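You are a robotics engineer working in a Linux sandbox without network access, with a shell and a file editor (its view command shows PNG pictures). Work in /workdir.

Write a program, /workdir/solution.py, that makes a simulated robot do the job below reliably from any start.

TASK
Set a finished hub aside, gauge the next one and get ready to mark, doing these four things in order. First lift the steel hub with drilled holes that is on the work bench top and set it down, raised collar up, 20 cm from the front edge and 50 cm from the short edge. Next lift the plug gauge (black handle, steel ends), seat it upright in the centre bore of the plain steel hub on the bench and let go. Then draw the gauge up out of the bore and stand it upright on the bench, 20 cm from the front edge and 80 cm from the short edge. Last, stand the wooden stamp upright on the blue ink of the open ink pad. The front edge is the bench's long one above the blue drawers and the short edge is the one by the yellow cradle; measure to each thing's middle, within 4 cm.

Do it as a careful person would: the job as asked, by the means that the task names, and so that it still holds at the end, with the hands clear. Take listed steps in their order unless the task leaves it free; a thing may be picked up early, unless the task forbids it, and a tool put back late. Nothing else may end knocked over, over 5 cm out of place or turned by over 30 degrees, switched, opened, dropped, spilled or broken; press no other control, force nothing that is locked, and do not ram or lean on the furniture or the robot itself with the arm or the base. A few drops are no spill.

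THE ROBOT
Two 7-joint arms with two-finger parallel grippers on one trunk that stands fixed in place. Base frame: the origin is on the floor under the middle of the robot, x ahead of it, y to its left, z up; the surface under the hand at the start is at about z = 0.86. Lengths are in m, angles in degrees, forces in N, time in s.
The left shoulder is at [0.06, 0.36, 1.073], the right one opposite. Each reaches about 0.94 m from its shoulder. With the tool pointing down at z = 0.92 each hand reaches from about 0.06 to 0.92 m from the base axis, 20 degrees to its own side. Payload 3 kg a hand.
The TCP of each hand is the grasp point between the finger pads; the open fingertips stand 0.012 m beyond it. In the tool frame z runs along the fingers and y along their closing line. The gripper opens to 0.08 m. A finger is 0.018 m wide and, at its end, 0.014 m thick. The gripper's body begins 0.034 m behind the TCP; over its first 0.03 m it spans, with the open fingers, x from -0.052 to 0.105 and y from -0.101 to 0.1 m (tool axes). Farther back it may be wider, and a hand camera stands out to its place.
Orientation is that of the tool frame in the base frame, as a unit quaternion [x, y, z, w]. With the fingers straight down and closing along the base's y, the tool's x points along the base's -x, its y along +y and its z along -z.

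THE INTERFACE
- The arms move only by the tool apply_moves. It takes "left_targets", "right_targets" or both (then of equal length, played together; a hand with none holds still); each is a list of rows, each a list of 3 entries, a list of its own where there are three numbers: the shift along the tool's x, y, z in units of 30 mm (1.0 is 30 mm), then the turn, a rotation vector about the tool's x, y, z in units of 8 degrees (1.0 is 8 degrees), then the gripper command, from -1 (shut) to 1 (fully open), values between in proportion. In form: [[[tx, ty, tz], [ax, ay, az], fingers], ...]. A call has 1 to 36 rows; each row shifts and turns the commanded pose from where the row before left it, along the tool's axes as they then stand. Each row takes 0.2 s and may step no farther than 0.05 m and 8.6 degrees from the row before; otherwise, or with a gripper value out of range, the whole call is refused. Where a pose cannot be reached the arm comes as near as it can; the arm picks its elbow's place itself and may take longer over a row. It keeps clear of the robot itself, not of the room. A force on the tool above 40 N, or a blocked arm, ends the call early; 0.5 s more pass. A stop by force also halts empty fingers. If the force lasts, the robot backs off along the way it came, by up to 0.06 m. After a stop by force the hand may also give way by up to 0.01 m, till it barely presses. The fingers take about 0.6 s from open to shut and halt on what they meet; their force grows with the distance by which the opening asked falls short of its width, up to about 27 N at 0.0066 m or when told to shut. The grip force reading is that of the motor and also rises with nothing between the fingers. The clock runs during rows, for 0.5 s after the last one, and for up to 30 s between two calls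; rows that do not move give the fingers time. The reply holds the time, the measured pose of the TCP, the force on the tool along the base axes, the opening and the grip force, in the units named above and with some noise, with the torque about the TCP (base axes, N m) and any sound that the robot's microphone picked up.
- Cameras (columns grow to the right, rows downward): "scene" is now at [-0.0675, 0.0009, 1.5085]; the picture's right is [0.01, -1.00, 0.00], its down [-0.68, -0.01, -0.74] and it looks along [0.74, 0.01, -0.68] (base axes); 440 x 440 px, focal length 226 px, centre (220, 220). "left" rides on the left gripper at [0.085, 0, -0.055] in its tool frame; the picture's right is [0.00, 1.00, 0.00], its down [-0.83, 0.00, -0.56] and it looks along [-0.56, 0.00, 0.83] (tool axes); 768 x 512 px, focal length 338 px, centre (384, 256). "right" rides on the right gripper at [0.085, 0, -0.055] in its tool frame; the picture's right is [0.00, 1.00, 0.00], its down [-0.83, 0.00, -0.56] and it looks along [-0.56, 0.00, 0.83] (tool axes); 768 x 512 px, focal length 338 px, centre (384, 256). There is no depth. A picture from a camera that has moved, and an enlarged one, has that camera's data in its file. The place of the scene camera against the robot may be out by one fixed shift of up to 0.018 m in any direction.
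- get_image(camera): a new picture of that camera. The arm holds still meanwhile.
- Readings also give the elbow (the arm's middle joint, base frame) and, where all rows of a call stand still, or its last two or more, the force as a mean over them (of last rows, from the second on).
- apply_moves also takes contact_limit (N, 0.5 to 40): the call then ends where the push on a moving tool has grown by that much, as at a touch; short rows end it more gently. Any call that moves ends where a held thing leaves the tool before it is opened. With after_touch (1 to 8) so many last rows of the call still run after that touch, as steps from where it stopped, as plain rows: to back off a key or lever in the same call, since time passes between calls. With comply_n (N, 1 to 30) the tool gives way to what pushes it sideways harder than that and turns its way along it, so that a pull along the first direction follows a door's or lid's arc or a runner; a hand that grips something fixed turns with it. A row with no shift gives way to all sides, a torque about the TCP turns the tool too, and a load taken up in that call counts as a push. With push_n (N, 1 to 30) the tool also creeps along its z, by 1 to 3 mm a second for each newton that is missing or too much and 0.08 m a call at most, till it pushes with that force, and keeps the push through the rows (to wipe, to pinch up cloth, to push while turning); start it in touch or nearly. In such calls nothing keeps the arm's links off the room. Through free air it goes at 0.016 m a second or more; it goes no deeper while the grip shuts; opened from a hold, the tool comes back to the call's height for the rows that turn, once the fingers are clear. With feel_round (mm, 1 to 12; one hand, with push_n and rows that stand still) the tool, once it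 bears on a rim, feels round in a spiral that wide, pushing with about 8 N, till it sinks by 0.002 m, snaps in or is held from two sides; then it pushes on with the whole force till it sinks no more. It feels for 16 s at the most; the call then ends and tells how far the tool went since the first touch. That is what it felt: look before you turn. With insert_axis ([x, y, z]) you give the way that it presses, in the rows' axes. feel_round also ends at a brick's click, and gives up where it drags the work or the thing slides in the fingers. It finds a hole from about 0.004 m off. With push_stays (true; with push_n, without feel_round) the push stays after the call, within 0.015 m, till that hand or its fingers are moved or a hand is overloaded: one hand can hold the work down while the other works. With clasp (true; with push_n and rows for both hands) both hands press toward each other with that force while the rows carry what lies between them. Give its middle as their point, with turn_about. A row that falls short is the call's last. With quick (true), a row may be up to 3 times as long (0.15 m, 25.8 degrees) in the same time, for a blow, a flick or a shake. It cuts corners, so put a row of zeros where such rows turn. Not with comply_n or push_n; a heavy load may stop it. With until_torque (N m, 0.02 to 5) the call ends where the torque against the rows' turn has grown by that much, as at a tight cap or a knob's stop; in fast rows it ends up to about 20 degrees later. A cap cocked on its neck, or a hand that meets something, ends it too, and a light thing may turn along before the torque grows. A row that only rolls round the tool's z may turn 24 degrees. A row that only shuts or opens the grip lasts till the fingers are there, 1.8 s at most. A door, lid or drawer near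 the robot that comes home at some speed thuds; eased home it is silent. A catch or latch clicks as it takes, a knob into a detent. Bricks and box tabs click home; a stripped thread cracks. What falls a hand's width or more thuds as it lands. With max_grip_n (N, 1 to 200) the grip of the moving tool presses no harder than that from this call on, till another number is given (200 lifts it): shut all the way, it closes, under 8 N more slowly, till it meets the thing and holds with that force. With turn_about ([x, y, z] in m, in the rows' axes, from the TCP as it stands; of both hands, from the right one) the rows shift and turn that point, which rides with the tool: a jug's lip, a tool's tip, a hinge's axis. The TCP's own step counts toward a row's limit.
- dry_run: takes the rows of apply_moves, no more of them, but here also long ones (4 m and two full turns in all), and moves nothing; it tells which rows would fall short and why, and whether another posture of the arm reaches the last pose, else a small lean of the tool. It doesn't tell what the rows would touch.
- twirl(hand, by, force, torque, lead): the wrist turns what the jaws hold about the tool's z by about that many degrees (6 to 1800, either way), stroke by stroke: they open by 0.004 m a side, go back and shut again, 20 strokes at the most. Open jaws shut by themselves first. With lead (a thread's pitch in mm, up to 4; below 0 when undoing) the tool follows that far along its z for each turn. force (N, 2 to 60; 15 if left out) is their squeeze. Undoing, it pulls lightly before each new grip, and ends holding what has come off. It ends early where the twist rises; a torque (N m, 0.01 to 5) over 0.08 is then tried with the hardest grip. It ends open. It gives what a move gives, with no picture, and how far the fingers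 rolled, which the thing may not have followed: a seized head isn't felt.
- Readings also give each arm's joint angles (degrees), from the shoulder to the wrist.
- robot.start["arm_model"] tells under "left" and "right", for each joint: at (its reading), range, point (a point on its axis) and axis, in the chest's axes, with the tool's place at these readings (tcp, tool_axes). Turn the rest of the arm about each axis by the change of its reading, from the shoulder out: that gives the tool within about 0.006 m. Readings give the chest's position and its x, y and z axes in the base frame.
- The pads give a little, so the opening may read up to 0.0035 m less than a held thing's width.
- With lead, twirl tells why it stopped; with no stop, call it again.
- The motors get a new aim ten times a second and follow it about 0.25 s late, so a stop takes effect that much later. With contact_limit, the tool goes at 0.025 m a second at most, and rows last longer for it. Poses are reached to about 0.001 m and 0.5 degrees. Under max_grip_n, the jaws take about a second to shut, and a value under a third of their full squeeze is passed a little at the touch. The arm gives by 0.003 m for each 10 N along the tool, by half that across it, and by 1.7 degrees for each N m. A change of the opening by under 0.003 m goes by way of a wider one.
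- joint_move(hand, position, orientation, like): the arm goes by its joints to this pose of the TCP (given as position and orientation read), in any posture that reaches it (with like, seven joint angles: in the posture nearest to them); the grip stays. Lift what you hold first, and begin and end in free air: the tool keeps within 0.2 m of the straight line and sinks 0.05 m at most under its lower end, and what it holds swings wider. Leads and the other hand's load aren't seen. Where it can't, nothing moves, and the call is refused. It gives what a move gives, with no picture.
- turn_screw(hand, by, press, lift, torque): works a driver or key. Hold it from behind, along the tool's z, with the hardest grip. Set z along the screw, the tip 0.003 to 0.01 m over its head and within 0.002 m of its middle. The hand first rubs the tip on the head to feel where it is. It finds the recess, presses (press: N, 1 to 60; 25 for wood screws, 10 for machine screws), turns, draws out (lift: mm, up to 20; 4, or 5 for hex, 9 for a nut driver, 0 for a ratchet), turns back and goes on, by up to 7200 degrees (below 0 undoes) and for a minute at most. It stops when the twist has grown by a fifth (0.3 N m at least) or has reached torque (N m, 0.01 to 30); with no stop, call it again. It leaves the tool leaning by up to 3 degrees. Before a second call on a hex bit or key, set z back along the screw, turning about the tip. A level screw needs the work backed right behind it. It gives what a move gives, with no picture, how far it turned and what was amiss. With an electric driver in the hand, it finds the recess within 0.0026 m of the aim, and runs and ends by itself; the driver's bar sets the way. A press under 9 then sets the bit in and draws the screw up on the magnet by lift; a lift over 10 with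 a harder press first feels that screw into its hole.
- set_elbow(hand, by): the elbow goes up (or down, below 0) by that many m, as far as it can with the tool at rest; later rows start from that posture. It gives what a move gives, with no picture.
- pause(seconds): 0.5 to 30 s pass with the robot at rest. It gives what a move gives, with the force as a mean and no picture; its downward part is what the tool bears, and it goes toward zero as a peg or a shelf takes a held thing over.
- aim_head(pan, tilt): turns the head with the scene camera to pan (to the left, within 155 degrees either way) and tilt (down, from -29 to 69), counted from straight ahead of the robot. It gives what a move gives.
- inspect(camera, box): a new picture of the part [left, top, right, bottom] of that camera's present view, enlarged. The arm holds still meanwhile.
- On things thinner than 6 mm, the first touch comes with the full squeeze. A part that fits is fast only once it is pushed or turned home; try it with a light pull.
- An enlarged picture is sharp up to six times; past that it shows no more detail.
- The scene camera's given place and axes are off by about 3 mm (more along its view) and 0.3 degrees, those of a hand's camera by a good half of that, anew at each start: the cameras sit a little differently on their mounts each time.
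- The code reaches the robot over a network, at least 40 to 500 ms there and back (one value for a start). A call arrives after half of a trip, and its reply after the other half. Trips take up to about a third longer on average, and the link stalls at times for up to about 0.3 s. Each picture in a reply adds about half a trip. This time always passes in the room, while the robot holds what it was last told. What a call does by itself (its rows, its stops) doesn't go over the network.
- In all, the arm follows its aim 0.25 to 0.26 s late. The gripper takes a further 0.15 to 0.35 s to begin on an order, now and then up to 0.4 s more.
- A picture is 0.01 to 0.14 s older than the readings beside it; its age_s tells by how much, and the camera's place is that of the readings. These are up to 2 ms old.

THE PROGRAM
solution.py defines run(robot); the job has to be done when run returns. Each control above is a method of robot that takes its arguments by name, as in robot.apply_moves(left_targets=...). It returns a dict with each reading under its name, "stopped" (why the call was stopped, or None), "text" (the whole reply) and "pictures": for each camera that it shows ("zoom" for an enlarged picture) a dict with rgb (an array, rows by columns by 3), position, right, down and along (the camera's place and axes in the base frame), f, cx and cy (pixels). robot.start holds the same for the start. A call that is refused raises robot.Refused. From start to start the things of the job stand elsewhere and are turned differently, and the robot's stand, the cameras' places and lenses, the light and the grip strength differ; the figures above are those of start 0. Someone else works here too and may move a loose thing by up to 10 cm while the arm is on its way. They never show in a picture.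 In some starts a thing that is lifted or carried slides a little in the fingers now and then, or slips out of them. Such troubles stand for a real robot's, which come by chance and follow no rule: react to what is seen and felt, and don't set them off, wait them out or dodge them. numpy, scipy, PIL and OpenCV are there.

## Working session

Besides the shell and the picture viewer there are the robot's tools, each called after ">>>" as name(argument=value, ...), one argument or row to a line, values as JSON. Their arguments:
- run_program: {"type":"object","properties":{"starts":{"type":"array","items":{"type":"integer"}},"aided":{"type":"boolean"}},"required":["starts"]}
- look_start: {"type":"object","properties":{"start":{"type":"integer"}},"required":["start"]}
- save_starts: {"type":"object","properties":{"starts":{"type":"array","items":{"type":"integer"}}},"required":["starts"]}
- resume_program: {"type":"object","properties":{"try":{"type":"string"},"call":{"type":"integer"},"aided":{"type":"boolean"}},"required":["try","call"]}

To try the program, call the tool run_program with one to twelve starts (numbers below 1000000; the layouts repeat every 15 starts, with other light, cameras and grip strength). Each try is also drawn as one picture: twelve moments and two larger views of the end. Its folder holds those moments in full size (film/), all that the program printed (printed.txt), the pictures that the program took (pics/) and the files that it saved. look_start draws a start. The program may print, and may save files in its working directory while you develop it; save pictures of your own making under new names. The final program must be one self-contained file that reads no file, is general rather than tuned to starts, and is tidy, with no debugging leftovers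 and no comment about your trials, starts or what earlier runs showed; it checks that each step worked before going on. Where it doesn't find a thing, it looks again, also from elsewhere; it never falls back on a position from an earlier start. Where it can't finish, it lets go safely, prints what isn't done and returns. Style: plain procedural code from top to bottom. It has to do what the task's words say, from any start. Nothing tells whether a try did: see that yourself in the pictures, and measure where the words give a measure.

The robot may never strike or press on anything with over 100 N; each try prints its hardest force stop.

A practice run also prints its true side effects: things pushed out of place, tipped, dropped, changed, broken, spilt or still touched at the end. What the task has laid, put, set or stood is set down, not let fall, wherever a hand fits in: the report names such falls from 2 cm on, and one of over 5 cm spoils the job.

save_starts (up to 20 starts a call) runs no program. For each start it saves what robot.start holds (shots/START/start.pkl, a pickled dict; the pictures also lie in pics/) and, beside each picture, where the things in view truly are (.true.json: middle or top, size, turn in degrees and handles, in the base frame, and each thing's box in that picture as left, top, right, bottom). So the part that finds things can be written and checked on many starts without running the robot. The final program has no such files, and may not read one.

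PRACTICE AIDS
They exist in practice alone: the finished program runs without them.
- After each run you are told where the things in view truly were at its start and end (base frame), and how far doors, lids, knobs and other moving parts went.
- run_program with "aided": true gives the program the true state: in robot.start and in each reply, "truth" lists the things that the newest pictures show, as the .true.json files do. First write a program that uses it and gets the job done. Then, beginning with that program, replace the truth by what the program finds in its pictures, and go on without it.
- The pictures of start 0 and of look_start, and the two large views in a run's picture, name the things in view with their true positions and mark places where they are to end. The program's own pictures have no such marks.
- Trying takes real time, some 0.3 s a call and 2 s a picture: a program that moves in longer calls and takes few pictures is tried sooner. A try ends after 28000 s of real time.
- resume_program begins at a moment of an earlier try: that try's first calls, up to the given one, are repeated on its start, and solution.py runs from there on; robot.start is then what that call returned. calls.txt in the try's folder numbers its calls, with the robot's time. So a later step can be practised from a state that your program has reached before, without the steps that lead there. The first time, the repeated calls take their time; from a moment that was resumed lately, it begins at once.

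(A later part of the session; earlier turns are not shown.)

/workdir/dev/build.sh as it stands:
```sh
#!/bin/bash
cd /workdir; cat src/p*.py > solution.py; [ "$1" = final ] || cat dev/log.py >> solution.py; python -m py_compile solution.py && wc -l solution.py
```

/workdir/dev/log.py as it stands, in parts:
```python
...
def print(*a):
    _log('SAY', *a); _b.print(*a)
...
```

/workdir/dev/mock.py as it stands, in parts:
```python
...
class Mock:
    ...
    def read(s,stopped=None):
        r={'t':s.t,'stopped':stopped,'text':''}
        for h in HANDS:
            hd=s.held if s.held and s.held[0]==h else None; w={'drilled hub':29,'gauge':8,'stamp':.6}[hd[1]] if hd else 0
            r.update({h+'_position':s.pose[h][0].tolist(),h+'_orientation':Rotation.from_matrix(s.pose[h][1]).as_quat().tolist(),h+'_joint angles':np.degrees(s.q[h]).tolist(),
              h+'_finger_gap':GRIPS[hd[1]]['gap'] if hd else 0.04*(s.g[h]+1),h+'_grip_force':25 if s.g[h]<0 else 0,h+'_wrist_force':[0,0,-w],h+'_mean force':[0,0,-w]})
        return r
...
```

```bash
cd /workdir; cat src/p4*.py src/p5*.py
```

```text
# ---------------------------------------------------------------- paths and their rating

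TOOL_DOWN = np.diag([-1.0, 1.0, -1.0])
TRAVEL_Z = BENCH_Z + 0.29
MARGIN = 0.04

# Spheres (x, y, z, radius) in the tool frame that cover the hand, its camera and the wrist.
HAND_SPHERES = np.array([(0, y, -0.064, 0.034) for y in np.linspace(-0.072, 0.072, 5)]
                        + [(-0.026, 0, -0.06, 0.027), (0.05, 0, -0.07, 0.022), (0.085, 0, -0.058, 0.026),
                           (0, 0, -0.12, 0.05), (0, 0, -0.17, 0.055), (0, 0, -0.22, 0.06)])
FINGER_SPHERES = np.array([(0, side * y, z, radius) for side in (1, -1)
                           for y, z, radius in ((0.047, 0.001, 0.011), (0.058, -0.022, 0.013))])

# Spheres in each thing's own frame. The hub's reach below it by as much as the arm sags under it.
SPHERES = {
    "hub": np.vstack([np.column_stack([circle(0.079, 0.002, 20), np.full(20, 0.017)]),
                      np.column_stack([circle(0.055, 0.004, 10), np.full(10, 0.018)]),
                      np.column_stack([circle(0.022, 0.016, 6), np.full(6, 0.02)])]),
    "gauge": np.array([(0, 0, 0.018, 0.025), (0, 0, 0.055, 0.014), (0, 0, 0.085, 0.014), (0, 0, 0.125, 0.025)]),
    "stamp": np.array([(0.015, 0, 0.014, 0.021), (-0.015, 0, 0.014, 0.021), (0, 0, 0.061, 0.018)]),
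    "ink": np.column_stack([box_corners((-0.035, 0, 0.035), np.linspace(-0.09, 0.09, 7), (-0.02,)),
                            np.full(21, 0.022)]),
}


def tool_rotation(way, lean, spin=0.0):
    """Fingers down, leaning toward a direction, with the camera behind them unless spun."""
    return turn(UP, way) @ turn((0, 1, 0), -lean) @ turn(UP, spin) @ TOOL_DOWN


def other_hand(hand):
    return HANDS[1 - HANDS.index(hand)]


def rest_pose(hand):
    return np.array([0.38, 0.56 if hand == "left" else -0.56, 1.25]), tool_rotation(0, 0)


def shifted(pose, shift):
    return pose[0] + shift, pose[1]


def compose(pose, inner):
    return pose[0] + pose[1] @ inner[0], pose[1] @ inner[1]


def inverse(pose):
    return -pose[1].T @ pose[0], pose[1].T


def placed(spheres, pose):
    return np.column_stack([pose[0] + spheres[:, :3] @ pose[1].T, spheres[:, 3]])


def eased(count):
    """Fractions of the way for that many rows, gentle at both ends."""
    run = np.arange(1, count + 1) / count
    return run - 0.7 * np.sin(2 * np.pi * run) / (2 * np.pi)


def pose_numbers(arm, pose):
    """Position, lean and spin, with the spin unwound the way that the last joint allows."""
    down = pose[1][:, 2]
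    lean = unit(np.cross(-UP, down)) * np.radians(angle_between(-UP, down))
    level = Rotation.from_rotvec(-lean).as_matrix() @ pose[1] @ TOOL_DOWN
    middle = bearing(pose[0] - 0.2 * down - arm["points"][0]) + arm["middle_spin"]
    spin = middle + (bearing(level[:, 0]) - middle + 180) % 360 - 180
    return np.array([*pose[0], *lean, np.radians(spin)])


def line(arm, start, goal, step=0.028):
    """A path, as a list of poses, straight from one pose to another."""
    first, last = pose_numbers(arm, start), pose_numbers(arm, goal)
    change = last - first
    degrees = np.degrees(np.linalg.norm(change[3:6]) + abs(change[6]))
    count = int(np.ceil(max(np.linalg.norm(change[:3]) / step, degrees / 4.9, 1)))
    numbers = first + eased(count)[:, None] * change
    rotations = (Rotation.from_rotvec(numbers[:, 3:6]) * Rotation.from_rotvec(numbers[:, 6:] * UP)).as_matrix()
    return list(zip(numbers[:, :3], rotations @ TOOL_DOWN))


def lines(arm, poses, step=0.028):
    return [pose for start, goal in zip(poses, poses[1:]) for pose in line(arm, start, goal, step)]


def swing(start, pivot, axis, angles, shifts=0.0):
    """A path that turns the tool rigidly about an axis through a pivot."""
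    turns = Rotation.from_rotvec(np.outer(np.radians(angles), unit(axis))).as_matrix()
    return list(zip(pivot + turns @ (start[0] - pivot) + shifts, turns @ start[1]))


def travel_path(arm, start, goal):
    """Up, over and down, for an empty hand."""
    if flat_distance(start[0], goal[0]) < 0.03 and angle_between(start[1][:, 0], goal[1][:, 0]) < 12:
        return line(arm, start, goal)
    high = []
    for position, rotation in (start, goal):
        rise = max(TRAVEL_Z - position[2], 0.0)
        inward = unit((arm["points"][0] - position) * (1, 1, 0))
        stretch = max(flat_distance(position, arm["points"][0]) - 0.7, 0.0)
        high.append((position + rise * UP + min(stretch, 0.6 * rise) * inward, rotation))
    return lines(arm, [start, *high, goal])


def carry_path(start, middle, goal, spin, rise, detour):
    """A level carry that takes the load's middle to a goal and turns it about the vertical."""
    way = goal - middle
    aside = detour * unit(np.cross(UP, way))
    run = eased(int(np.ceil(max((np.linalg.norm(way) + 1.5 * abs(detour)) / 0.018, abs(spin) / 3.5, 2))))
    shifts = np.outer(run, way * (1, 1, 0)) + np.outer(np.sin(np.pi * run), aside) + rise * UP
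    lift = [shifted(start, share * rise * UP) for share in eased(int(np.ceil(abs(rise) / 0.012)))]
    path = lift + swing(start, middle, UP, run * spin, shifts)
    drop = way[2] - rise
    return path + [shifted(path[-1], share * drop * UP) for share in eased(int(np.ceil(abs(drop) / 0.012)))]


def raising_path(start, thing, floor, rise, spin, shift):
    """A path that tips a lying thing upright over the edge of its foot while it turns and shifts it."""
    origin, axis = thing[0], thing[1][:, 2]
    hinge = unit(np.cross(axis, UP))
    edge = origin + (origin[2] - BENCH_Z - floor) * np.cross(axis, hinge)
    run = eased(int(np.hypot(100, spin) / 3.5))[:, None]
    turns = (Rotation.from_rotvec(run * spin * UP, degrees=True)
             * Rotation.from_rotvec(run * angle_between(axis, UP) * hinge, degrees=True)).as_matrix()
    lift = [shifted(start, share * rise * UP) for share in eased(4)]
    shifts = (rise + 0.01 * run ** 3) * UP + run * shift
    return lift + list(zip(edge + turns @ (start[0] - edge) + shifts, turns @ start[1]))


def read_arm(start, hand):
    """The arm's kinematic model in the base frame."""
    model = start["arm_model"][hand]
    chest, axes = np.array(start["chest position"]), np.array(start["chest axes"])
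    limits = np.radians(model["range"])
    joint_axes = unit(np.array(model["axis"]) @ axes)
    tool = Rotation.from_matrix((np.array(model["tool_axes"]) @ axes).T).as_matrix()
    return {"at": np.radians(model["at"]), "limits": limits, "axes": joint_axes,
            "points": chest + np.array(model["point"]) @ axes, "tcp": chest + np.array(model["tcp"]) @ axes,
            "tool": tool, "middle_spin": -np.degrees(limits[6].mean()) * np.sign(joint_axes[6] @ tool[:, 2])}


def arm_frames(arm, angles):
    """Joint axes, points on them and the tool's pose for many sets of joint angles."""
    rotation, shift = np.tile(np.eye(3), (len(angles), 1, 1)), np.zeros((len(angles), 3))
    axes, points = [], []
    for joint in range(7):
        axes.append(rotation @ arm["axes"][joint])
        points.append(rotation @ arm["points"][joint] + shift)
        step = Rotation.from_rotvec(axes[-1] * (angles[:, joint, None] - arm["at"][joint])).as_matrix()
        rotation, shift = step @ rotation, (step @ (shift - points[-1])[..., None])[..., 0] + points[-1]
    return np.stack(axes, 1), np.stack(points, 1), rotation @ arm["tcp"] + shift, rotation @ arm["tool"]


def track(arm, angles, position, rotation):
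    """Joint angles that follow the tool to the next pose, the joints' points and the miss."""
    low, high = arm["limits"].T + np.radians([[2, 2, 2, 26, 2, 2, 2], [-2] * 7])
    for iteration in range(4):
        axes, points, tcp, tool = arm_frames(arm, angles)
        twist = 0.5 * np.cross(tool, rotation, axis=1).sum(2)
        error = np.hstack([position - tcp, 0.2 * twist])
        if iteration == 3:
            return angles, points, np.linalg.norm(error, axis=1)
        jacobian = np.concatenate([np.cross(axes, tcp[:, None] - points), 0.2 * axes], 2)
        weights = np.clip(np.minimum(angles - low, high - angles) / 0.25, 0.1, 1)[..., None] * jacobian
        normal = jacobian.transpose(0, 2, 1) @ weights + 2e-5 * np.eye(6)
        change = (weights @ np.linalg.solve(normal, error[..., None]))[..., 0]
        angles = np.clip(angles + np.clip(change, -0.3, 0.3), low, high)


def thing_spheres(job, ignore):
    parts = [placed(SPHERES[name.split()[-1]], (thing["origin"], thing["rotation"]))
             for name, thing in job["things"].items() if name not in ignore]
    return np.vstack(parts + [np.zeros((0, 4))])


def clearance(job, centres, others):
    """Distance from points to the mapped obstacles and to a set of spheres."""
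    cells = np.moveaxis((centres - MAP_LOW) / CELL - 0.5, -1, 0)
    distance = ndimage.map_coordinates(job["field"], cells, order=1, mode="nearest")
    if len(others):
        squares = ((centres ** 2).sum(-1)[..., None] - 2 * centres @ others[:, :3].T
                   + (others[:, :3] ** 2).sum(1))
        distance = np.minimum(distance, (np.sqrt(np.maximum(squares, 0)) - others[:, 3]).min(-1))
    return distance


def rate(job, hand, paths, angles, name, supports, loads=None):
    """A cost for each path from reach, joint limits and clearance, and the joints at its end.

    The named thing is the one to be handled; it and the fingers may touch its supports.
    A cost of 100 or more means a collision, one of 1000 or more a pose out of reach.
    """
    arm = job["arms"][hand]
    others = np.vstack([thing_spheres(job, [name]), placed(HAND_SPHERES, rest_pose(other_hand(hand)))])
    untouched = thing_spheres(job, [name, *supports])
    spheres = np.tile(np.vstack([HAND_SPHERES, FINGER_SPHERES]), (len(paths), 1, 1))
    if loads is not None:
        spheres = np.concatenate([spheres, loads], 1)
    radii = np.hstack([np.full((len(paths), 3), 0.075), spheres[..., 3]])
    body = 3 + len(HAND_SPHERES)
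    angles = np.broadcast_to(angles, (len(paths), 7))
    room, slack, miss = np.ones(radii.shape), np.full((len(paths), 7), np.pi), np.zeros(len(paths))
    for index in range(1, max(map(len, paths)) + 2, 2):
        position, rotation = (np.array(part) for part in zip(*[path[min(index, len(path) - 1)] for path in paths]))
        angles, points, error = track(arm, angles, position, rotation)
        forearm = points[:, 4:5] + np.array([0, 0.3, 0.6])[:, None] * (points[:, 3:4] - points[:, 4:5])
        centres = np.concatenate([forearm, position[:, None] + spheres[..., :3] @ rotation.transpose(0, 2, 1)], 1)
        distance = np.hstack([clearance(job, centres[:, :body], others), clearance(job, centres[:, body:], untouched)])
        room, miss = np.minimum(room, distance - radii), np.maximum(miss, error)
        room[:, :body] = np.minimum(room[:, :body], 3 * (centres[:, :body, 2] - radii[:, :body] - BENCH_Z - 0.002))
        limits = arm["limits"].T + np.radians([[0, 0, 0, 20, 0, 0, 0], [0] * 7])
        slack = np.minimum(slack, np.minimum(angles - limits[0], limits[1] - angles))
    margin = np.where(np.arange(radii.shape[1]) < body, MARGIN, MARGIN / 2)
    costs = (8 * (np.maximum(1 - room / margin, 0) ** 2).sum(1) + 100 * (room.min(1) < -0.006)
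             + 4 * (np.maximum(1 - slack / np.radians(28), 0) ** 2).sum(1) + 1000 * (miss > 0.004))
    return costs, angles


# ---------------------------------------------------------------- moving and looking

# Left position, right position and lean: two views of the bench's front, three for stereo.
SURVEY = [((0.38, 0.56, 1.25), (0.38, -0.16, 1.25), -12),
          ((0.40, 0.20, 1.28), (0.40, -0.42, 1.28), -4),
          ((0.43, 0.36, 1.27), (0.43, -0.23, 1.27), 24),
          ((0.47, 0.28, 1.32), (0.47, -0.31, 1.32), 24),
          ((0.50, 0.36, 1.37), (0.50, -0.23, 1.37), 24)]
SURVEY_OFFSETS = [(0, 0, 0), (-0.05, -0.07, -0.02), (0.04, 0.07, 0.02)]


def measured(job, hand):
    reading = job["reading"]
    return np.array(reading[hand + "_position"]), Rotation.from_quat(reading[hand + "_orientation"]).as_matrix()


def joint_angles(job, hand):
    return np.radians(job["reading"][hand + "_joint angles"])


def finger_gap(job, hand):
    return job["reading"][hand + "_finger_gap"]


def held_pose(job):
    return compose(job["aim"][job["held"]["hand"]], job["held"]["pose"])


def still_held(job):
    hand, grip = job["held"]["hand"], GRIPS[job["held"]["name"]]
    squeezing = grip["hold"] == OPEN or job["reading"][hand + "_grip_force"] > 5
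    return squeezing and abs(finger_gap(job, hand) - grip["gap"]) < 0.007


def check_grip(job):
    if job["held"] and not still_held(job):
        job["reading"] = job["robot"].pause(seconds=1.0)
        if not still_held(job):
            name, place = job["held"]["name"], on_bench(held_pose(job)[0])
            job["things"][name], job["held"] = {"origin": place, "rotation": np.eye(3)}, None
            raise Trouble(f"the {name} is not in the fingers")


def rows_along(start, path, grip):
    rows = []
    for pose in path:
        shift, rotation = compose(inverse(start), pose)
        rows.append([(shift / 0.03).tolist(),
                     (Rotation.from_matrix(rotation).as_rotvec(degrees=True) / 8).tolist(), grip])
        start = pose
    return rows


def follow(job, paths, **options):
    """Move the hands along their paths. Returns whether a touch ended the move."""
    soft = "comply_n" in options or "push_n" in options
    length = max(map(len, paths.values()))
    for first in range(0, length, 36):
        parts = {hand: (path + path[-1:] * (length - len(path)))[first:first + 36] for hand, path in paths.items()}
        rows = {hand + "_targets": rows_along(job["aim"][hand], part, job["grip"][hand])
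                for hand, part in parts.items()}
        job["reading"] = job["robot"].apply_moves(**rows, **options)
        stopped = job["reading"]["stopped"]
        reached = {hand: measured(job, hand) for hand in parts}
        goals = {hand: part[-1] for hand, part in parts.items()}
        astray = not soft and any(np.linalg.norm(reached[hand][0] - goal[0]) > 0.025
                                  or Rotation.from_matrix(reached[hand][1].T @ goal[1]).magnitude() > np.radians(5)
                                  for hand, goal in goals.items())
        job["aim"].update(reached if stopped or astray or soft else goals)
        check_grip(job)
        if stopped and "as much as was asked" in stopped:
            return True
        if stopped or astray:
            raise Trouble(stopped or "a hand fell short of its pose")
    return False


def move(job, hand, goal, step=0.028, **options):
    return follow(job, {hand: line(job["arms"][hand], job["aim"][hand], goal, step) + [goal]}, **options)


def move_exactly(job, hand, goal, step=0.028, **options):
    """Move from where the hand is measured to be, which takes out what it has fallen short by."""
    job["aim"][hand] = measured(job, hand)
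    return move(job, hand, goal, step, **options)


def creep(job, hand, path, push, **options):
    """Play a short path while the tool creeps down until it pushes that hard; up if the push is below 0."""
    way = job["aim"][hand][1].T @ UP * -np.sign(push)
    follow(job, {hand: path}, push_n=abs(push), insert_axis=way.tolist(), **options)


def set_grip(job, hand, grip):
    if job["grip"][hand] != grip:
        job["grip"][hand] = grip
        follow(job, {hand: [job["aim"][hand]]})


def borne_weight(job, hand):
    job["reading"] = job["robot"].pause(seconds=0.5)
    return -job["reading"][hand + "_mean force"][2]


def in_reach(job, hand, path):
    """The robot's own verdict on a path from where the hand is."""
    picked = [path[i] for i in np.unique(np.linspace(0, len(path) - 1, 34).round().astype(int))]
    try:
        reply = job["robot"].dry_run(**{hand + "_targets": rows_along(job["aim"][hand], picked, job["grip"][hand])})
    except job["robot"].Refused:
        return True
    return "short" not in reply["text"]


def park(job, hand):
    """Take an empty hand out of the way, and untwist the arm if its shoulder has wound up."""
    arm, rest = job["arms"][hand], rest_pose(hand)
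    if np.linalg.norm(job["aim"][hand][0] - rest[0]) > 0.01:
        follow(job, {hand: travel_path(arm, job["aim"][hand], rest)})
        if abs(joint_angles(job, hand)[2]) > np.radians(60):
            try:
                job["reading"] = job["robot"].joint_move(
                    hand=hand, position=rest[0].tolist(), like=np.degrees(arm["at"]).tolist(),
                    orientation=Rotation.from_matrix(rest[1]).as_quat().tolist())
                job["aim"][hand] = measured(job, hand)
            except job["robot"].Refused:
                print(f"The {hand} arm keeps its posture.")


def take_view(job, hand):
    picture = job["robot"].get_image(camera=hand)["pictures"][hand]
    return make_view(picture, finger_gap(job, hand), job["lens"][hand])


def find(name, views, middle, reach, floors):
    if name.endswith("hub"):
        hubs = [hub for hub in find_hubs(views, middle, reach) if (hub["holes"] > 0.2) == (name == "drilled hub")]
        return dict(hubs[0], rotation=np.eye(3)) if hubs else None
    if name == "ink":
        return find_ink(views, middle, reach)
    return (find_gauge if name == "gauge" else find_stamp)(views, middle, reach, floors)


def find_again(job, name, view):
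    """Find a thing anew in a view; returns how far it is from where it was thought to be."""
    known = job["things"][name]
    found = find(name, [view], known["origin"], 0.14, known.get("floors", ON_BENCH))
    if found is None:
        raise Trouble(f"the {name} is not in sight where it was")
    job["things"][name] = found
    return flat_distance(found["origin"], known["origin"])


def survey_views(job, offset):
    views = {hand: [] for hand in HANDS}
    for *positions, lean in SURVEY:
        goals = [(np.add(position, offset), tool_rotation(0, lean)) for position in positions]
        follow(job, {hand: line(job["arms"][hand], job["aim"][hand], goal) + [goal]
                     for hand, goal in zip(HANDS, goals)})
        for hand in HANDS:
            views[hand].append(take_view(job, hand))
    return views


def search(job, name, views):
    """Find a thing round the place where it was last known to be, or else anywhere on the bench."""
    known = job["things"].get(name)
    near = known and find(name, views, known["origin"], 0.25, FLOORS.get(name))
    if near and (near.get("floors", ON_BENCH) == ON_BENCH or beneath({"things": {**job["things"], name: near}}, name)):
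        return near
    return find(name, views, on_bench((0.7, 0)), 0.7, ON_BENCH)


def survey(job, wanted):
    """Look over the bench with both hands, from other places too if a wanted thing is missing."""
    found = {}
    for _ in SURVEY_OFFSETS:
        views = survey_views(job, SURVEY_OFFSETS[job["surveys"] % len(SURVEY_OFFSETS)])
        if job["surveys"] == 0:
            for hand in HANDS:
                job["lens"][hand].update(calibrate_lens(views[hand], job["lens"][hand]))
                views[hand] = [make_view(view["picture"], view["gap"], job["lens"][hand]) for view in views[hand]]
        job["surveys"] += 1
        job["bench"] = job.get("bench") or find_bench([views[hand][0] for hand in HANDS])
        for name in THINGS:
            found[name] = found.get(name) or search(job, name, views["left"] + views["right"])
        job["things"].update({name: thing for name, thing in found.items() if thing})
        points = [confirmed(stereo_points(views[hand][3], views[hand][2::2]), views[hand][3],
                            views[hand][:2] + views[other_hand(hand)]) for hand in HANDS]
        job["field"] = distance_field(height_map(np.vstack(points), thing_spheres(job, ())))
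        missing = [name for name in wanted if not found[name]] + ([] if job["bench"] else ["bench's edges"])
        if not missing:
            return
    raise Trouble("not found: " + ", ".join(missing))
```

```bash
cd /workdir; cat src/p6*.py src/p7*.py
```

```text
# ---------------------------------------------------------------- choosing grasps and routes

OVER_COLLAR = 0.047

# Extra height and sideways detour of a carry.
ROUTES = [(0, 0), (0, 0.07), (0, -0.07), (0, 0.15), (0, -0.15), (0.035, 0), (0.08, 0), (0.15, 0)]

# How far a lying thing is lifted before it is tipped upright, and the shifts that it may make meanwhile.
# The gauge would swing down in the pads, so its foot stays on the bench.
RAISINGS = {"gauge": (0.002, [np.zeros(3)]), "stamp": (0.02, [np.zeros(3), *circle(0.11, 0.0, 6)])}


def thing_pose(job, name):
    return job["things"][name]["origin"], job["things"][name]["rotation"]


def upright(job, name):
    return job["things"][name]["rotation"][2, 2] > 0.9


def grip_point(job, name):
    origin, rotation = thing_pose(job, name)
    point = origin + GRIPS[name]["height"] * rotation[:, 2]
    return on_bench(point, max(point[2] - BENCH_Z, 0.019))


def beneath(job, name):
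    """The things on or in which a thing may be resting."""
    ends = (job["things"][name]["origin"], grip_point(job, name))
    return [other for other in ("drilled hub", "plain hub", "ink") if other in job["things"] and other != name
            and min(flat_distance(end, job["things"][other]["origin"]) for end in ends) < HUB_RADIUS + 0.015]


def backed_off(pose):
    """The pose from which the hand comes at a grasp, and from which it sees the thing."""
    lean = angle_between(pose[1][:, 2], -UP)
    return shifted(pose, -(0.08 + lean / 700) * pose[1][:, 2])


def grasp_options(job, hand, name):
    """Grasps of a thing, each with a cost. A lying one is gripped from its top end."""
    origin, rotation = thing_pose(job, name)
    if upright(job, name):
        radial, leans = bearing(origin - job["arms"][hand]["points"][0]), GRIPS[name]["leans"]
        tools = [(tool_rotation(radial + way, lean), abs(way) / 60 + 4 * abs(lean - leans[0]) / np.ptp(leans))
                 for way, lean in itertools.product(range(-105, 106, 15), leans)]
    else:
        ways = (0, -15, 15, -30, 30) if name == "stamp" else (0,)
        tools = [(tool_rotation(bearing(-rotation[:, 2]) + way, lean, spin), abs(way) / 8 + abs(lean - 35) / 20)
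                 for way, lean, spin in itertools.product(ways, (5, 15, 25, 35, 45), (0, 180))]
    point = grip_point(job, name)
    return [{"hand": hand, "grasp": (point, tool), "middle": origin, "cost": cost,
             "held": compose(inverse((point, tool)), (origin, rotation))} for tool, cost in tools]


def cheapest(options, costs):
    for option, cost in zip(options, costs):
        option["cost"] += cost
    return sorted([option for option in options if option["cost"] < 100], key=lambda option: option["cost"])


def best_grasps(job, hand, name):
    arm = job["arms"][hand]
    options = grasp_options(job, hand, name)
    for option in options:
        hover = backed_off(option["grasp"])
        option["approach"] = travel_path(arm, job["aim"][hand], hover) + line(arm, hover, option["grasp"])
    costs, angles = rate(job, hand, [option["approach"] for option in options], joint_angles(job, hand),
                         name, beneath(job, name))
    return cheapest([dict(option, angles=end) for option, end in zip(options, angles)], costs)


def rate_routes(job, name, routes, supports):
    if not routes:
        return []
    loads = np.array([placed(SPHERES[name.split()[-1]], route["held"]) for route in routes])
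    costs, _ = rate(job, routes[0]["hand"], [route["carry"] + route["ending"] for route in routes],
                    np.array([route["angles"] for route in routes]), name, beneath(job, name) + supports, loads)
    return cheapest(routes, costs)


def best_carries(job, name, starts, target):
    """Routes from some starts to above a target, cheapest first.

    A target has its place, the things that it lies on or in, the height from which to set down,
    and for a thing that is to be aligned, the direction of its long side.
    """
    routes = []
    on_hub = any(other.endswith("hub") for other in beneath(job, name))
    height = max(target["place"][2] + target["above"], BENCH_Z + OVER_COLLAR * on_hub)
    for start in starts:
        spins = [(spin, abs(spin) / 60) for spin in range(-120, 121, 20)]
        if "along" in target:
            square = target["along"] - bearing((start["grasp"][1] @ start["held"][1])[:, 0])
            spins = [(spin + off, abs(spin) / 120 + abs(off) / 8) for spin in (square % 180, square % 180 - 180)
                     for off in (0, -12, 12)]
        for (spin, cost), (extra, detour) in itertools.product(spins, ROUTES):
            path = carry_path(start["grasp"], start["middle"], target["place"] + target["above"] * UP,
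                              spin, max(height - start["middle"][2], 0) + extra, detour)
            routes.append(dict(start, carry=path, ending=[shifted(path[-1], -target["above"] * UP)] * 2,
                               cost=start["cost"] + cost + 40 * extra + 6 * abs(detour)))
    return rate_routes(job, name, routes, target["on"])


def best_raisings(job, name, starts):
    """Ways to tip a lying thing upright from some starts, cheapest first."""
    routes, floor, (rise, shifts) = [], job["things"][name]["floors"][0][0], RAISINGS[name]
    for start, spin, shift in itertools.product(starts, range(-180, 181, 30), shifts):
        raising = (floor, rise, spin, shift)
        path = raising_path(start["grasp"], thing_pose(job, name), *raising)
        if over_bench(job["bench"], path[-1][0], 0.06):
            routes.append(dict(start, raising=raising, carry=path, ending=[shifted(path[-1], -(rise + 0.01) * UP)] * 2,
                               cost=start["cost"] + abs(spin) / 60 + 10 * np.linalg.norm(shift)))
    return rate_routes(job, name, routes, [])


def plan_transfer(job, name, target):
    """The best hand, grasp and route that take a thing to a target or, if it lies, raise it; or None."""
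    plans, standing = [], upright(job, name)
    for hand in HANDS:
        ends = [grip_point(job, name), target["place"]] if standing else [grip_point(job, name)]
        if max(flat_distance(end, job["arms"][hand]["points"][0]) for end in ends) < 0.95:
            grasps = best_grasps(job, hand, name)
            if standing:
                routes = best_carries(job, name, grasps[:6], target) or best_carries(job, name, grasps[6:30], target)
            else:
                routes = best_raisings(job, name, grasps)
            plans += list({id(route["grasp"]): route for route in routes[::-1]}.values())
    for plan in sorted(plans, key=lambda plan: plan["cost"])[:12]:
        park(job, other_hand(plan["hand"]))
        if in_reach(job, plan["hand"], plan["approach"] + plan["carry"] + plan["ending"]):
            return plan
    return None


def bench_target(job, name, wish, reach):
    """A target on the bench, near a wished place, where a thing has room."""
    steps = np.linspace(-reach, reach, 15)
    spots = level_grid(wish[0] + steps, wish[1] + steps, 0.0).reshape(-1, 3)
    away = np.linalg.norm((spots - wish)[:, :2], axis=1)
    spheres = SPHERES[name.split()[-1]]
    room = (clearance(job, spots[:, None] + spheres[:, :3], thing_spheres(job, [name])) - spheres[:, 3]).min(1)
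    allowed = (away <= reach + 1e-6) & over_bench(job["bench"], spots, 0.08)
    merit = np.minimum(room, min(reach, 0.05)) - 0.4 * away + allowed
    return {"place": spots[np.argmax(merit)], "on": [], "above": 0.054 if name.endswith("hub") else 0.026}


# ---------------------------------------------------------------- handling

def between_pads(job, hand, name):
    """A thing's pose in the tool frame once the pads have centred it and, but for a ball knob, squared it."""
    origin, rotation = compose(inverse(measured(job, hand)), thing_pose(job, name))
    gripped = (origin + GRIPS[name]["height"] * rotation[:, 2]) * (1, 0, 1)
    if name != "stamp":
        rotation = turn_onto(rotation[:, 2], rotation[:, 2] * (1, 0, 1)) @ rotation
    return gripped - GRIPS[name]["height"] * rotation[:, 2], rotation


def close_in(job, name, plan):
    """Come at a thing, looking at it twice on the way, and grip it. False if it has been moved."""
    hand, hover = plan["hand"], backed_off(plan["grasp"])
    planned_axis = thing_pose(job, name)[1][:, 2]
    follow(job, {hand: travel_path(job["arms"][hand], job["aim"][hand], hover) + [hover]})
    for share in (0.45, 0.0):
        find_again(job, name, take_view(job, hand))
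        grasp = (grip_point(job, name), plan["grasp"][1])
        if (flat_distance(grasp[0], plan["grasp"][0]) > 0.015
                or angle_between(thing_pose(job, name)[1][:, 2], planned_axis) > 12):
            move(job, hand, hover)
            return False
        if share:
            move_exactly(job, hand, shifted(grasp, share * (hover[0] - plan["grasp"][0])), 0.015)
    set_grip(job, hand, -GRIPS[name]["hold"])
    if move_exactly(job, hand, grasp, 0.006, contact_limit=8):
        raise Trouble(f"the fingers met something on their way to the {name}")
    job["held"] = {"hand": hand, "name": name, "pose": between_pads(job, hand, name)}
    set_grip(job, hand, GRIPS[name]["hold"])
    return True


def pick_up(job, name, target_of):
    """Grip a thing so that the hand can take it to its target; a lying one is stood up first.

    Returns that hand.
    """
    for _ in range(6):
        plan = plan_transfer(job, name, target_of())
        if plan is None:
            raise Trouble(f"no clear way to move the {name}")
        if close_in(job, name, plan):
            hand = plan["hand"]
            if upright(job, name):
                return hand
            follow(job, {hand: raising_path(job["aim"][hand], held_pose(job), *plan["raising"])})
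            look_at_held(job)
            check_standing(job, hand, name, put_aside(job), 0.05)
    raise Trouble(f"the {name} does not stay in place")


def carry(job, target, short=0.0):
    """Take the held thing to just above a target, or that far short of it."""
    hand, name = job["held"]["hand"], job["held"]["name"]
    start = {"hand": hand, "grasp": job["aim"][hand], "angles": joint_angles(job, hand),
             "held": job["held"]["pose"], "middle": held_pose(job)[0], "cost": 0.0}
    for route in best_carries(job, name, [start], target)[:8]:
        if in_reach(job, hand, route["carry"] + route["ending"]):
            path = [pose for pose in route["carry"] if flat_distance(pose[0], route["carry"][-1][0]) >= short]
            follow(job, {hand: path + path[-1:]})
            return
    raise Trouble(f"no clear way to carry the {name}")


def look_at_held(job):
    """Measure how the gauge or the stamp sits in the fingers; gives the view with it masked."""
    hand, name = job["held"]["hand"], job["held"]["name"]
    view = take_view(job, hand)
    fit, hulls = (fit_held_gauge, gauge_hulls) if name == "gauge" else (fit_held_stamp, stamp_hulls)
    pose, score = fit(view, *compose(view["pose"], job["held"]["pose"]))
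    if score < 0.25:
        raise Trouble(f"the {name} is not seen in the fingers")
    job["held"]["pose"] = compose(inverse(view["pose"]), pose)
    covered = cv2.dilate(silhouette(view, hulls(*pose)), np.ones((9, 9)))
    view = make_view(view["picture"], view["gap"], job["lens"][hand])
    view["free"] *= 1 - covered
    return view


def standing_at(job, place, spin=0.0):
    """The tool's pose in which the held thing stands upright at a place."""
    rotation = held_pose(job)[1]
    return compose((place, turn(UP, spin) @ turn_onto(rotation[:, 2], UP) @ rotation), inverse(job["held"]["pose"]))


def lower(job, place):
    """Lower the held thing onto a place until it is borne. Returns how far above it that was."""
    hand, name = job["held"]["hand"], job["held"]["name"]
    for _ in range(2):
        if not move(job, hand, standing_at(job, place - 0.014 * UP), 0.003, contact_limit=GRIPS[name]["touch"]):
            raise Trouble(f"nothing bears the {name}")
        if held_pose(job)[0][2] < place[2] + 0.012:
            break
    return held_pose(job)[0][2] - place[2]


def set_down(job, target, spin=0.0):
    """Level the held thing above a target, lower it until it is borne, and let go."""
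    hand, name = job["held"]["hand"], job["held"]["name"]
    move(job, hand, standing_at(job, target["place"] + target["above"] * UP, spin), 0.01)
    if lower(job, target["place"]) > 0.018:
        raise Trouble(f"the {name} met something on its way down")
    let_go(job, hand)


def put_aside(job):
    """Stand the held thing on the nearest free part of the bench. Returns that place."""
    target = bench_target(job, job["held"]["name"], held_pose(job)[0], 0.21)
    carry(job, target)
    set_down(job, target)
    return target["place"]


def let_go(job, hand):
    """Release the grip and draw the hand back, so that it sees what it has left."""
    held, job["held"] = job["held"], None
    if held:
        set_grip(job, hand, -GRIPS[held["name"]]["hold"])
        follow(job, {hand: [job["aim"][hand]] * 2})
    move(job, hand, shifted(backed_off(job["aim"][hand]), 0.015 * UP), 0.01)
    set_grip(job, hand, OPEN)


def check_standing(job, hand, name, place, tolerance):
    """Look whether a thing that was let go stands at a place. Returns the view."""
    floor = place[2] - BENCH_Z
    job["things"][name] = {"origin": place, "rotation": np.eye(3), "floors": [(floor, floor)]}
    view = take_view(job, hand)
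    if find_again(job, name, view) > tolerance or not upright(job, name):
        raise Trouble(f"the {name} does not stand where it should")
    return view


# ---------------------------------------------------------------- the four steps

SAFE_PULL = 15.0

# Distances from the bench's front edge and from its short edge.
GOALS = {"drilled hub": (0.2, 0.5), "gauge": (0.2, 0.8)}


def goal_of(job, name):
    return bench_point(job["bench"], *GOALS[name])


def set_hub_aside(job):
    def target_of():
        return bench_target(job, "drilled hub", goal_of(job, "drilled hub"), 0.02)

    hand = pick_up(job, "drilled hub", target_of)
    target = target_of()
    move(job, hand, shifted(job["aim"][hand], target["above"] * UP), 0.005)
    if borne_weight(job, hand) < 22:
        raise Trouble("the hub does not hang on the hand")
    carry(job, target)
    set_down(job, target)
    check_standing(job, hand, "drilled hub", target["place"], 0.018)


def bore_target(job):
    return {"place": job["things"]["plain hub"]["origin"], "on": ["plain hub"], "above": OVER_COLLAR}


def plug_height(job):
    return held_pose(job)[0][2] - BENCH_Z


def in_bore(job):
    """Whether the held gauge's plug is inside the plain hub's bore."""
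    hub = job["things"].get("plain hub")
    return bool(hub) and plug_height(job) < 0.031 and flat_distance(held_pose(job)[0], hub["origin"]) < 0.015


def rocking(job):
    """A path that rocks the held gauge round a narrow cone about its foot, which undoes a wedge."""
    foot = held_pose(job)[0]
    level = standing_at(job, foot)
    leans = 1.5 * np.sqrt(np.sin(np.linspace(0, np.pi, 20)[1:-1]))
    return [swing(level, foot, heading(60 * index), [lean])[0] for index, lean in enumerate(leans)] + [level]


def draw_up(job, hand):
    """Raise the gauge above the collar, out of the bore with no more pull than the pads can bear."""
    pull, wedged = 7.0, False
    for _ in range(12):
        if not in_bore(job):
            move(job, hand, standing_at(job, on_bench(held_pose(job)[0], OVER_COLLAR)), 0.008)
            return
        before = plug_height(job)
        if wedged:
            creep(job, hand, rocking(job), 2 - pull)
        else:
            creep(job, hand, [job["aim"][hand]] * 6, -pull, comply_n=1)
        spare = SAFE_PULL + job["reading"][hand + "_wrist_force"][2]
        stalled = plug_height(job) - before < 0.004
        wedged = stalled and spare < 3 and not wedged
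        if stalled:
            pull = float(np.clip(pull + spare, 5, SAFE_PULL))
    raise Trouble("the gauge sticks in the bore")


def stand_gauge(job, wish, reach):
    """Lift the gauge, from the bore or the bench, and stand it on the bench near a wished place."""
    hand = pick_up(job, "gauge", lambda: bench_target(job, "gauge", wish, reach))
    target = bench_target(job, "gauge", wish, reach)
    if in_bore(job):
        draw_up(job, hand)
    carry(job, target)
    look_at_held(job)
    set_down(job, target)
    check_standing(job, hand, "gauge", target["place"], 0.018)


def look_at_bore(job, hand):
    """Hold the gauge beside the plain hub's collar and measure both. Returns the bore's place."""
    for _ in range(4):
        target = bore_target(job)
        if flat_distance(held_pose(job)[0], target["place"]) > 0.1:
            carry(job, target, 0.08)
        side, fingers = job["aim"][hand][1][:, 1], job["aim"][hand][1][:, 2]
        aside = 0.066 * side * np.sign(side @ (held_pose(job)[0] - target["place"]))
        place = target["place"] + target["above"] * UP + aside - 0.085 * fingers * (1, 1, 0)
        move(job, hand, standing_at(job, place), 0.012)
        view = look_at_held(job)
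        if find_again(job, "plain hub", view) < 0.03:
            return fit_bore(view, job["things"]["plain hub"]["origin"])
    raise Trouble("the plain hub does not stay in place")


def try_bore(job, hand, place):
    """Lower the gauge into the bore, taken to be at that place, rocking it in where it wedges."""
    for height in (0.042, 0.038):
        if move_exactly(job, hand, standing_at(job, place + height * UP), 0.012, contact_limit=4):
            return
    move(job, hand, shifted(job["aim"][hand], -0.044 * UP), 0.003, contact_limit=8, comply_n=1)
    for _ in range(4):
        if in_bore(job) and plug_height(job) > 0.003:
            creep(job, hand, rocking(job), 10)


def gauge_the_hub(job):
    if upright(job, "gauge") and plan_transfer(job, "gauge", bore_target(job)) is None:
        stand_gauge(job, bench_point(job["bench"], 0.33, 0.82), 0.07)
    hand = pick_up(job, "gauge", lambda: bore_target(job))
    draw_up(job, hand)
    for radius, first in ((0.0015, 0), (0.0015, 60), (0.003, 30)):
        bore = look_at_bore(job, hand)
        draw_up(job, hand)
        for nudge in [np.zeros(3)] + [radius * heading(first + way) for way in (0, 120, 240)]:
            try_bore(job, hand, bore + nudge)
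            height = plug_height(job)
            if height <= 0.003:
                let_go(job, hand)
                check_standing(job, hand, "gauge", bore, 0.005)
                return
            draw_up(job, hand)
            if not 0.031 < height < 0.037:
                break
    raise Trouble("the gauge does not go into the bore")


def put_gauge_back(job):
    stand_gauge(job, goal_of(job, "gauge"), 0.02)


def ink_target(job):
    origin, rotation = thing_pose(job, "ink")
    return {"place": origin, "on": ["ink"], "above": 0.018, "along": bearing(rotation[:, 0])}


def stamp_on_ink(job, tolerance):
    origin, rotation = compose(inverse(thing_pose(job, "ink")), thing_pose(job, "stamp"))
    corners = origin + (box_corners((-1, 1), (-1, 1), (0,)) * STAMP_BASE) @ rotation.T
    return upright(job, "stamp") and np.all(np.abs(corners[:, :2]) < np.array(INK_SIZE) / 2 + tolerance)


def ink_the_stamp(job):
    hand = pick_up(job, "stamp", lambda: ink_target(job))
    for _ in range(4):
        carry(job, ink_target(job))
        moved = find_again(job, "ink", look_at_held(job))
        target = ink_target(job)
        askew = (target["along"] - bearing(held_pose(job)[1][:, 0]) + 90) % 180 - 90
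        if moved < 0.02 and abs(askew) < 25:
            break
    else:
        raise Trouble("the ink pad does not stay in place")
    set_down(job, target, askew - np.clip(askew, -10, 10))
    find_again(job, "ink", check_standing(job, hand, "stamp", target["place"], 0.03))
    if not stamp_on_ink(job, 0.0):
        raise Trouble("the stamp is not wholly on the ink")


def at_goal(job, name):
    return upright(job, name) and flat_distance(job["things"][name]["origin"], goal_of(job, name)) < 0.035


def clear_hands(job):
    """Set down whatever is held, open the fingers and take the hands away."""
    for put_down in (put_aside, lambda job: lower(job, on_bench(held_pose(job)[0]))):
        try:
            if job["held"] and not (job["held"]["name"] == "gauge" and in_bore(job)):
                put_down(job)
        except (Trouble, job["robot"].Refused) as trouble:
            print("While setting down:", trouble)
    for hand in 2 * sorted(HANDS, key=lambda hand: job["aim"][hand][0][2]):
        try:
            if job["held"] or job["grip"][hand] == SHUT or job["aim"][hand][0][2] < BENCH_Z + 0.16:
                let_go(job, hand)
            park(job, hand)
        except (Trouble, job["robot"].Refused) as trouble:
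            print("While drawing back:", trouble)


# Each step's words, its procedure, the things that it needs and the test that its result still holds.
STEPS = [("set the drilled hub aside", set_hub_aside, ["drilled hub"], lambda job: at_goal(job, "drilled hub")),
         ("seat the gauge in the plain hub", gauge_the_hub, ["gauge", "plain hub"], lambda job: True),
         ("stand the gauge on the bench", put_gauge_back, ["gauge"], lambda job: at_goal(job, "gauge")),
         ("stand the stamp on the ink", ink_the_stamp, ["stamp", "ink"], lambda job: stamp_on_ink(job, 0.008))]


def attempt(job, label, step, needed):
    """Carry out a step, looking over the bench and starting it anew after any trouble."""
    for retry in range(10):
        try:
            if retry or any(name not in job["things"] for name in needed):
                survey(job, needed)
            step(job)
            return True
        except (Trouble, job["robot"].Refused) as trouble:
            print(f"Trying to {label}: {trouble}")
            clear_hands(job)
    return False


def last_look(job):
    clear_hands(job)
    survey(job, [])


def run(robot):
    start = robot.start
    job = {"robot": robot, "reading": start, "held": None, "things": {}, "surveys": 0,
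           "grip": dict.fromkeys(HANDS, OPEN), "arms": {hand: read_arm(start, hand) for hand in HANDS}}
    job["aim"] = {hand: (measured(job, hand)[0], job["arms"][hand]["tool"]) for hand in HANDS}
    job["lens"] = {hand: new_lens(start["pictures"][hand], job["aim"][hand]) for hand in HANDS}
    left = list(STEPS)
    for _ in range(3):
        while left and attempt(job, *left[0][:3]):
            left.pop(0)
        if left:
            break
        attempt(job, "look over the result", last_look, [])
        left = [step for step in STEPS if not step[3](job)]
        if not left:
            break
    clear_hands(job)
    print("Not done: " + "; ".join(step[0] for step in left) if left else "All four steps are done.")
```

```bash
cd /workdir; dev/build.sh final; awk 'length > 120 {print FILENAME": "FNR": "length}' solution.py; python -m pyflakes solution.py 2>&1 | head; python - <<'E'
import ast,re
src=open('/workdir/solution.py').read()
t=ast.parse(src)
names=[]
for n in t.body:
    if isinstance(n,ast.FunctionDef): names.append(n.name)
    elif isinstance(n,ast.Assign):
        for tt in n.targets:
            for x in ast.walk(tt):
                if isinstance(x,ast.Name): names.append(x.id)
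for n in names:
    c=len(re.findall(r'\b'+n+r'\b',src))
    if c<2: print('unused',n)
# unused params / locals
for f in ast.walk(t):
    if isinstance(f,ast.FunctionDef):
        used={x.id for x in ast.walk(f) if isinstance(x,ast.Name) and isinstance(x.ctx,ast.Load)}
        for a in f.args.args:
            if a.arg not in used: print('unused arg',f.name,a.arg)
        for x in ast.walk(f):
            if isinstance(x,ast.Name) and isinstance(x.ctx,ast.Store) and x.id not in used and x.id!='_': print('unused local',f.name,x.id)
E
cat dev/log.py
```

```text
1702 solution.py
python3.13: No module named pyflakes


# ================= dev logging (not part of the final program)
import pickle as _pk, builtins as _b, time as _time
def _log(*a):
    with open('log.txt', 'a') as f: _b.print(*a, file=f)
def print(*a):
    _log('SAY', *a); _b.print(*a)
_run = run
class _Spy:
    def __init__(self, robot):
        self.r = robot; self.start = robot.start; self.Refused = robot.Refused; self.truth = {}; self.n = 0; self.calls = 0; self.t = 0
        self.see(robot.start, quiet=True)
    def see(self, reply, quiet=False):
        for t in reply.get('truth', []):
            k = t['name'] + ('_top' if 'top' in t else '')
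            if k not in ('drilled steel hub', 'plain steel hub', 'bore plug gauge', 'rubber stamp', 'ink pad_top'): continue
            v = (t.get('centre', t.get('top')), t.get('yaw'), t.get('tilt'))
            o = self.truth.get(k)
            if o and not quiet and (np.linalg.norm(np.subtract(o[0], v[0])) > 0.0015 or abs((o[2] or 0) - (v[2] or 0)) > 1): _log('      TRUTH', k, o, '->', v)
            self.truth[k] = v
    def __getattr__(self, name):
        def call(**k):
            reply = getattr(self.r, name)(**k); self.calls += 1
            if name == 'get_image':
                self.n += 1; self.see(reply)
                h = k['camera']
                if _JOB and 'field' in _JOB[0]:
                    _pk.dump(dict(picture=reply['pictures'][h], truth=dict(self.truth), lens=_JOB[0]['lens'][h], gap=finger_gap(_JOB[0], h), held=_JOB[0]['held'], things=_JOB[0]['things']), open(f'v{self.n:02d}.pkl', 'wb'))
            elif name == 'dry_run':
                if 'every row' not in reply['text']: _log('      dry:', reply['text'][:230])
            else:
                self.t = reply['t']
                if name == 'joint_move': _log('   JM', k['hand'], reply['t'], reply[k['hand'] + '_position'], reply[k['hand'] + '_joint angles'], reply['text'][:150])
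                for h in HANDS:
                    if h + '_targets' in k and len([x for x in k if 'targets' in x]) == 1 or name == 'pause' and _JOB[0]['held'] and _JOB[0]['held']['hand'] == h:
                        _log(f"   #{self.calls} t={reply['t']} {h[0]} n={len(k.get(h+'_targets',[]))} {k.get('contact_limit','')}{' P%s'%k['push_n'] if 'push_n' in k else ''}{' C' if 'comply_n' in k else ''} {np.round(np.array(reply[h+'_position'])*1000,1)} F{np.round(reply.get(h+'_mean force', reply[h+'_wrist_force']),1)} gap {reply[h+'_finger_gap']*1000:.1f} N{reply[h+'_grip_force']:.0f} {_short(reply['stopped'])}", [(x, reply[x]) for x in reply if 'sound' in x or 'hear' in x] or '')
            return reply
        return call
_JOB = []
def _short(t): return '' if not t else 'TOUCH' + t.split()[3] if 'as much as was asked' in t else 'STOP ' + t[:110]
_fit_bore = fit_bore
def fit_bore(view, origin):
    b = _fit_bore(view, origin); tr = _JOB[0]['robot'].truth.get('plain steel hub')
    _log('  BORE', np.round(b * 1000, 1), 'err', np.round((b[:2] - tr[0][:2]) * 1000, 1) if tr else ''); return b
_TN = {'drilled hub': 'drilled steel hub', 'plain hub': 'plain steel hub', 'gauge': 'bore plug gauge', 'stamp': 'rubber stamp', 'ink': 'ink pad_top'}
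_survey = survey
def survey(job, wanted):
    _JOB[:] = [job]
    _survey(job, wanted)
    _log('SURVEY', {n: (np.round(t['origin'][:2], 3).tolist(), round(float(t['rotation'][2, 2]), 1), round(t['score'], 2)) for n, t in job['things'].items()}, np.round(job['bench']['corner'], 3))
    _pk.dump({k: v for k, v in job.items() if k not in ('robot',)}, open(f"job{job['robot'].n:02d}.pkl", 'wb'))
_find_again = find_again
def find_again(job, name, view):
    d = _find_again(job, name, view); t = job['things'][name]; tr = job['robot'].truth.get(_TN[name])
    _log(f"  SEE v{job['robot'].n:02d} {name} {np.round(t['origin'], 4)} moved {d*1000:.1f} score {t['score']:.2f}", 'err', np.round((t['origin'][:2] - tr[0][:2]) * 1000, 1) if tr else '')
    return d
_look_at_held = look_at_held
def look_at_held(job):
    before = job['held']['pose']; v = _look_at_held(job); after = job['held']['pose']; n = job['held']['name']
    a, b = compose(v['pose'], before), compose(v['pose'], after); tr = job['robot'].truth.get(_TN[n])
    _log(f"  HELD v{job['robot'].n:02d} {n} shift {np.round((b[0]-a[0])*1000,1)} tilt {angle_between(b[1][:,2],UP):.1f}", 'err', np.round((b[0] + b[1][:, 2] * (0.07 if n == 'gauge' else 0.039) - tr[0]) * 1000, 1) if tr else '', tr)
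    return v
_plan_transfer = plan_transfer
def plan_transfer(job, name, target):
    p = _plan_transfer(job, name, target)
    _log('PLAN', name, p and f"{p['hand']} cost {p['cost']:.1f} lean {angle_between(p['grasp'][1][:,2],-UP):.0f} cam {bearing(p['grasp'][1][:,0]):.0f} q{np.round(np.degrees(p['angles'])).astype(int)}")
    return p
def run(robot):
    np.set_printoptions(suppress=True, linewidth=200)
    spy = _Spy(robot); t0 = _time.process_time(); _run(spy); _log('CPU', round(_time.process_time() - t0)); _log('END t', spy.t, 'calls', spy.calls, 'pics', spy.n)
```

```bash
cd /workdir; dev/build.sh; cat dev/scan.sh
```

```text
1773 solution.py
#!/bin/bash
for d in "$@"; do echo "== $d $(grep END $d/log.txt) $(grep CPU $d/log.txt)"; grep -E "^PLAN" $d/log.txt | awk '{printf "%s ", $0}' | sed -E 's/PLAN //g; s/ cam [^]]*\]//g; s/cost //g; s/lean /L/g; s/drilled //'; echo; grep -E "BORE|STOP|SAY Tr|SAY Wh|dry:|JM " $d/log.txt | cut -c1-140; grep -E "SEE" $d/log.txt | awk '{for(i=1;i<=NF;i++) if($i=="moved" && $(i+1)>8) print}' | cut -c1-120;  awk '/BORE/{p=1} /SEE/{p=0} p&&/#/' $d/log.txt | grep -E "TOUCH| P[0-9]" | cut -c1-130; done
```

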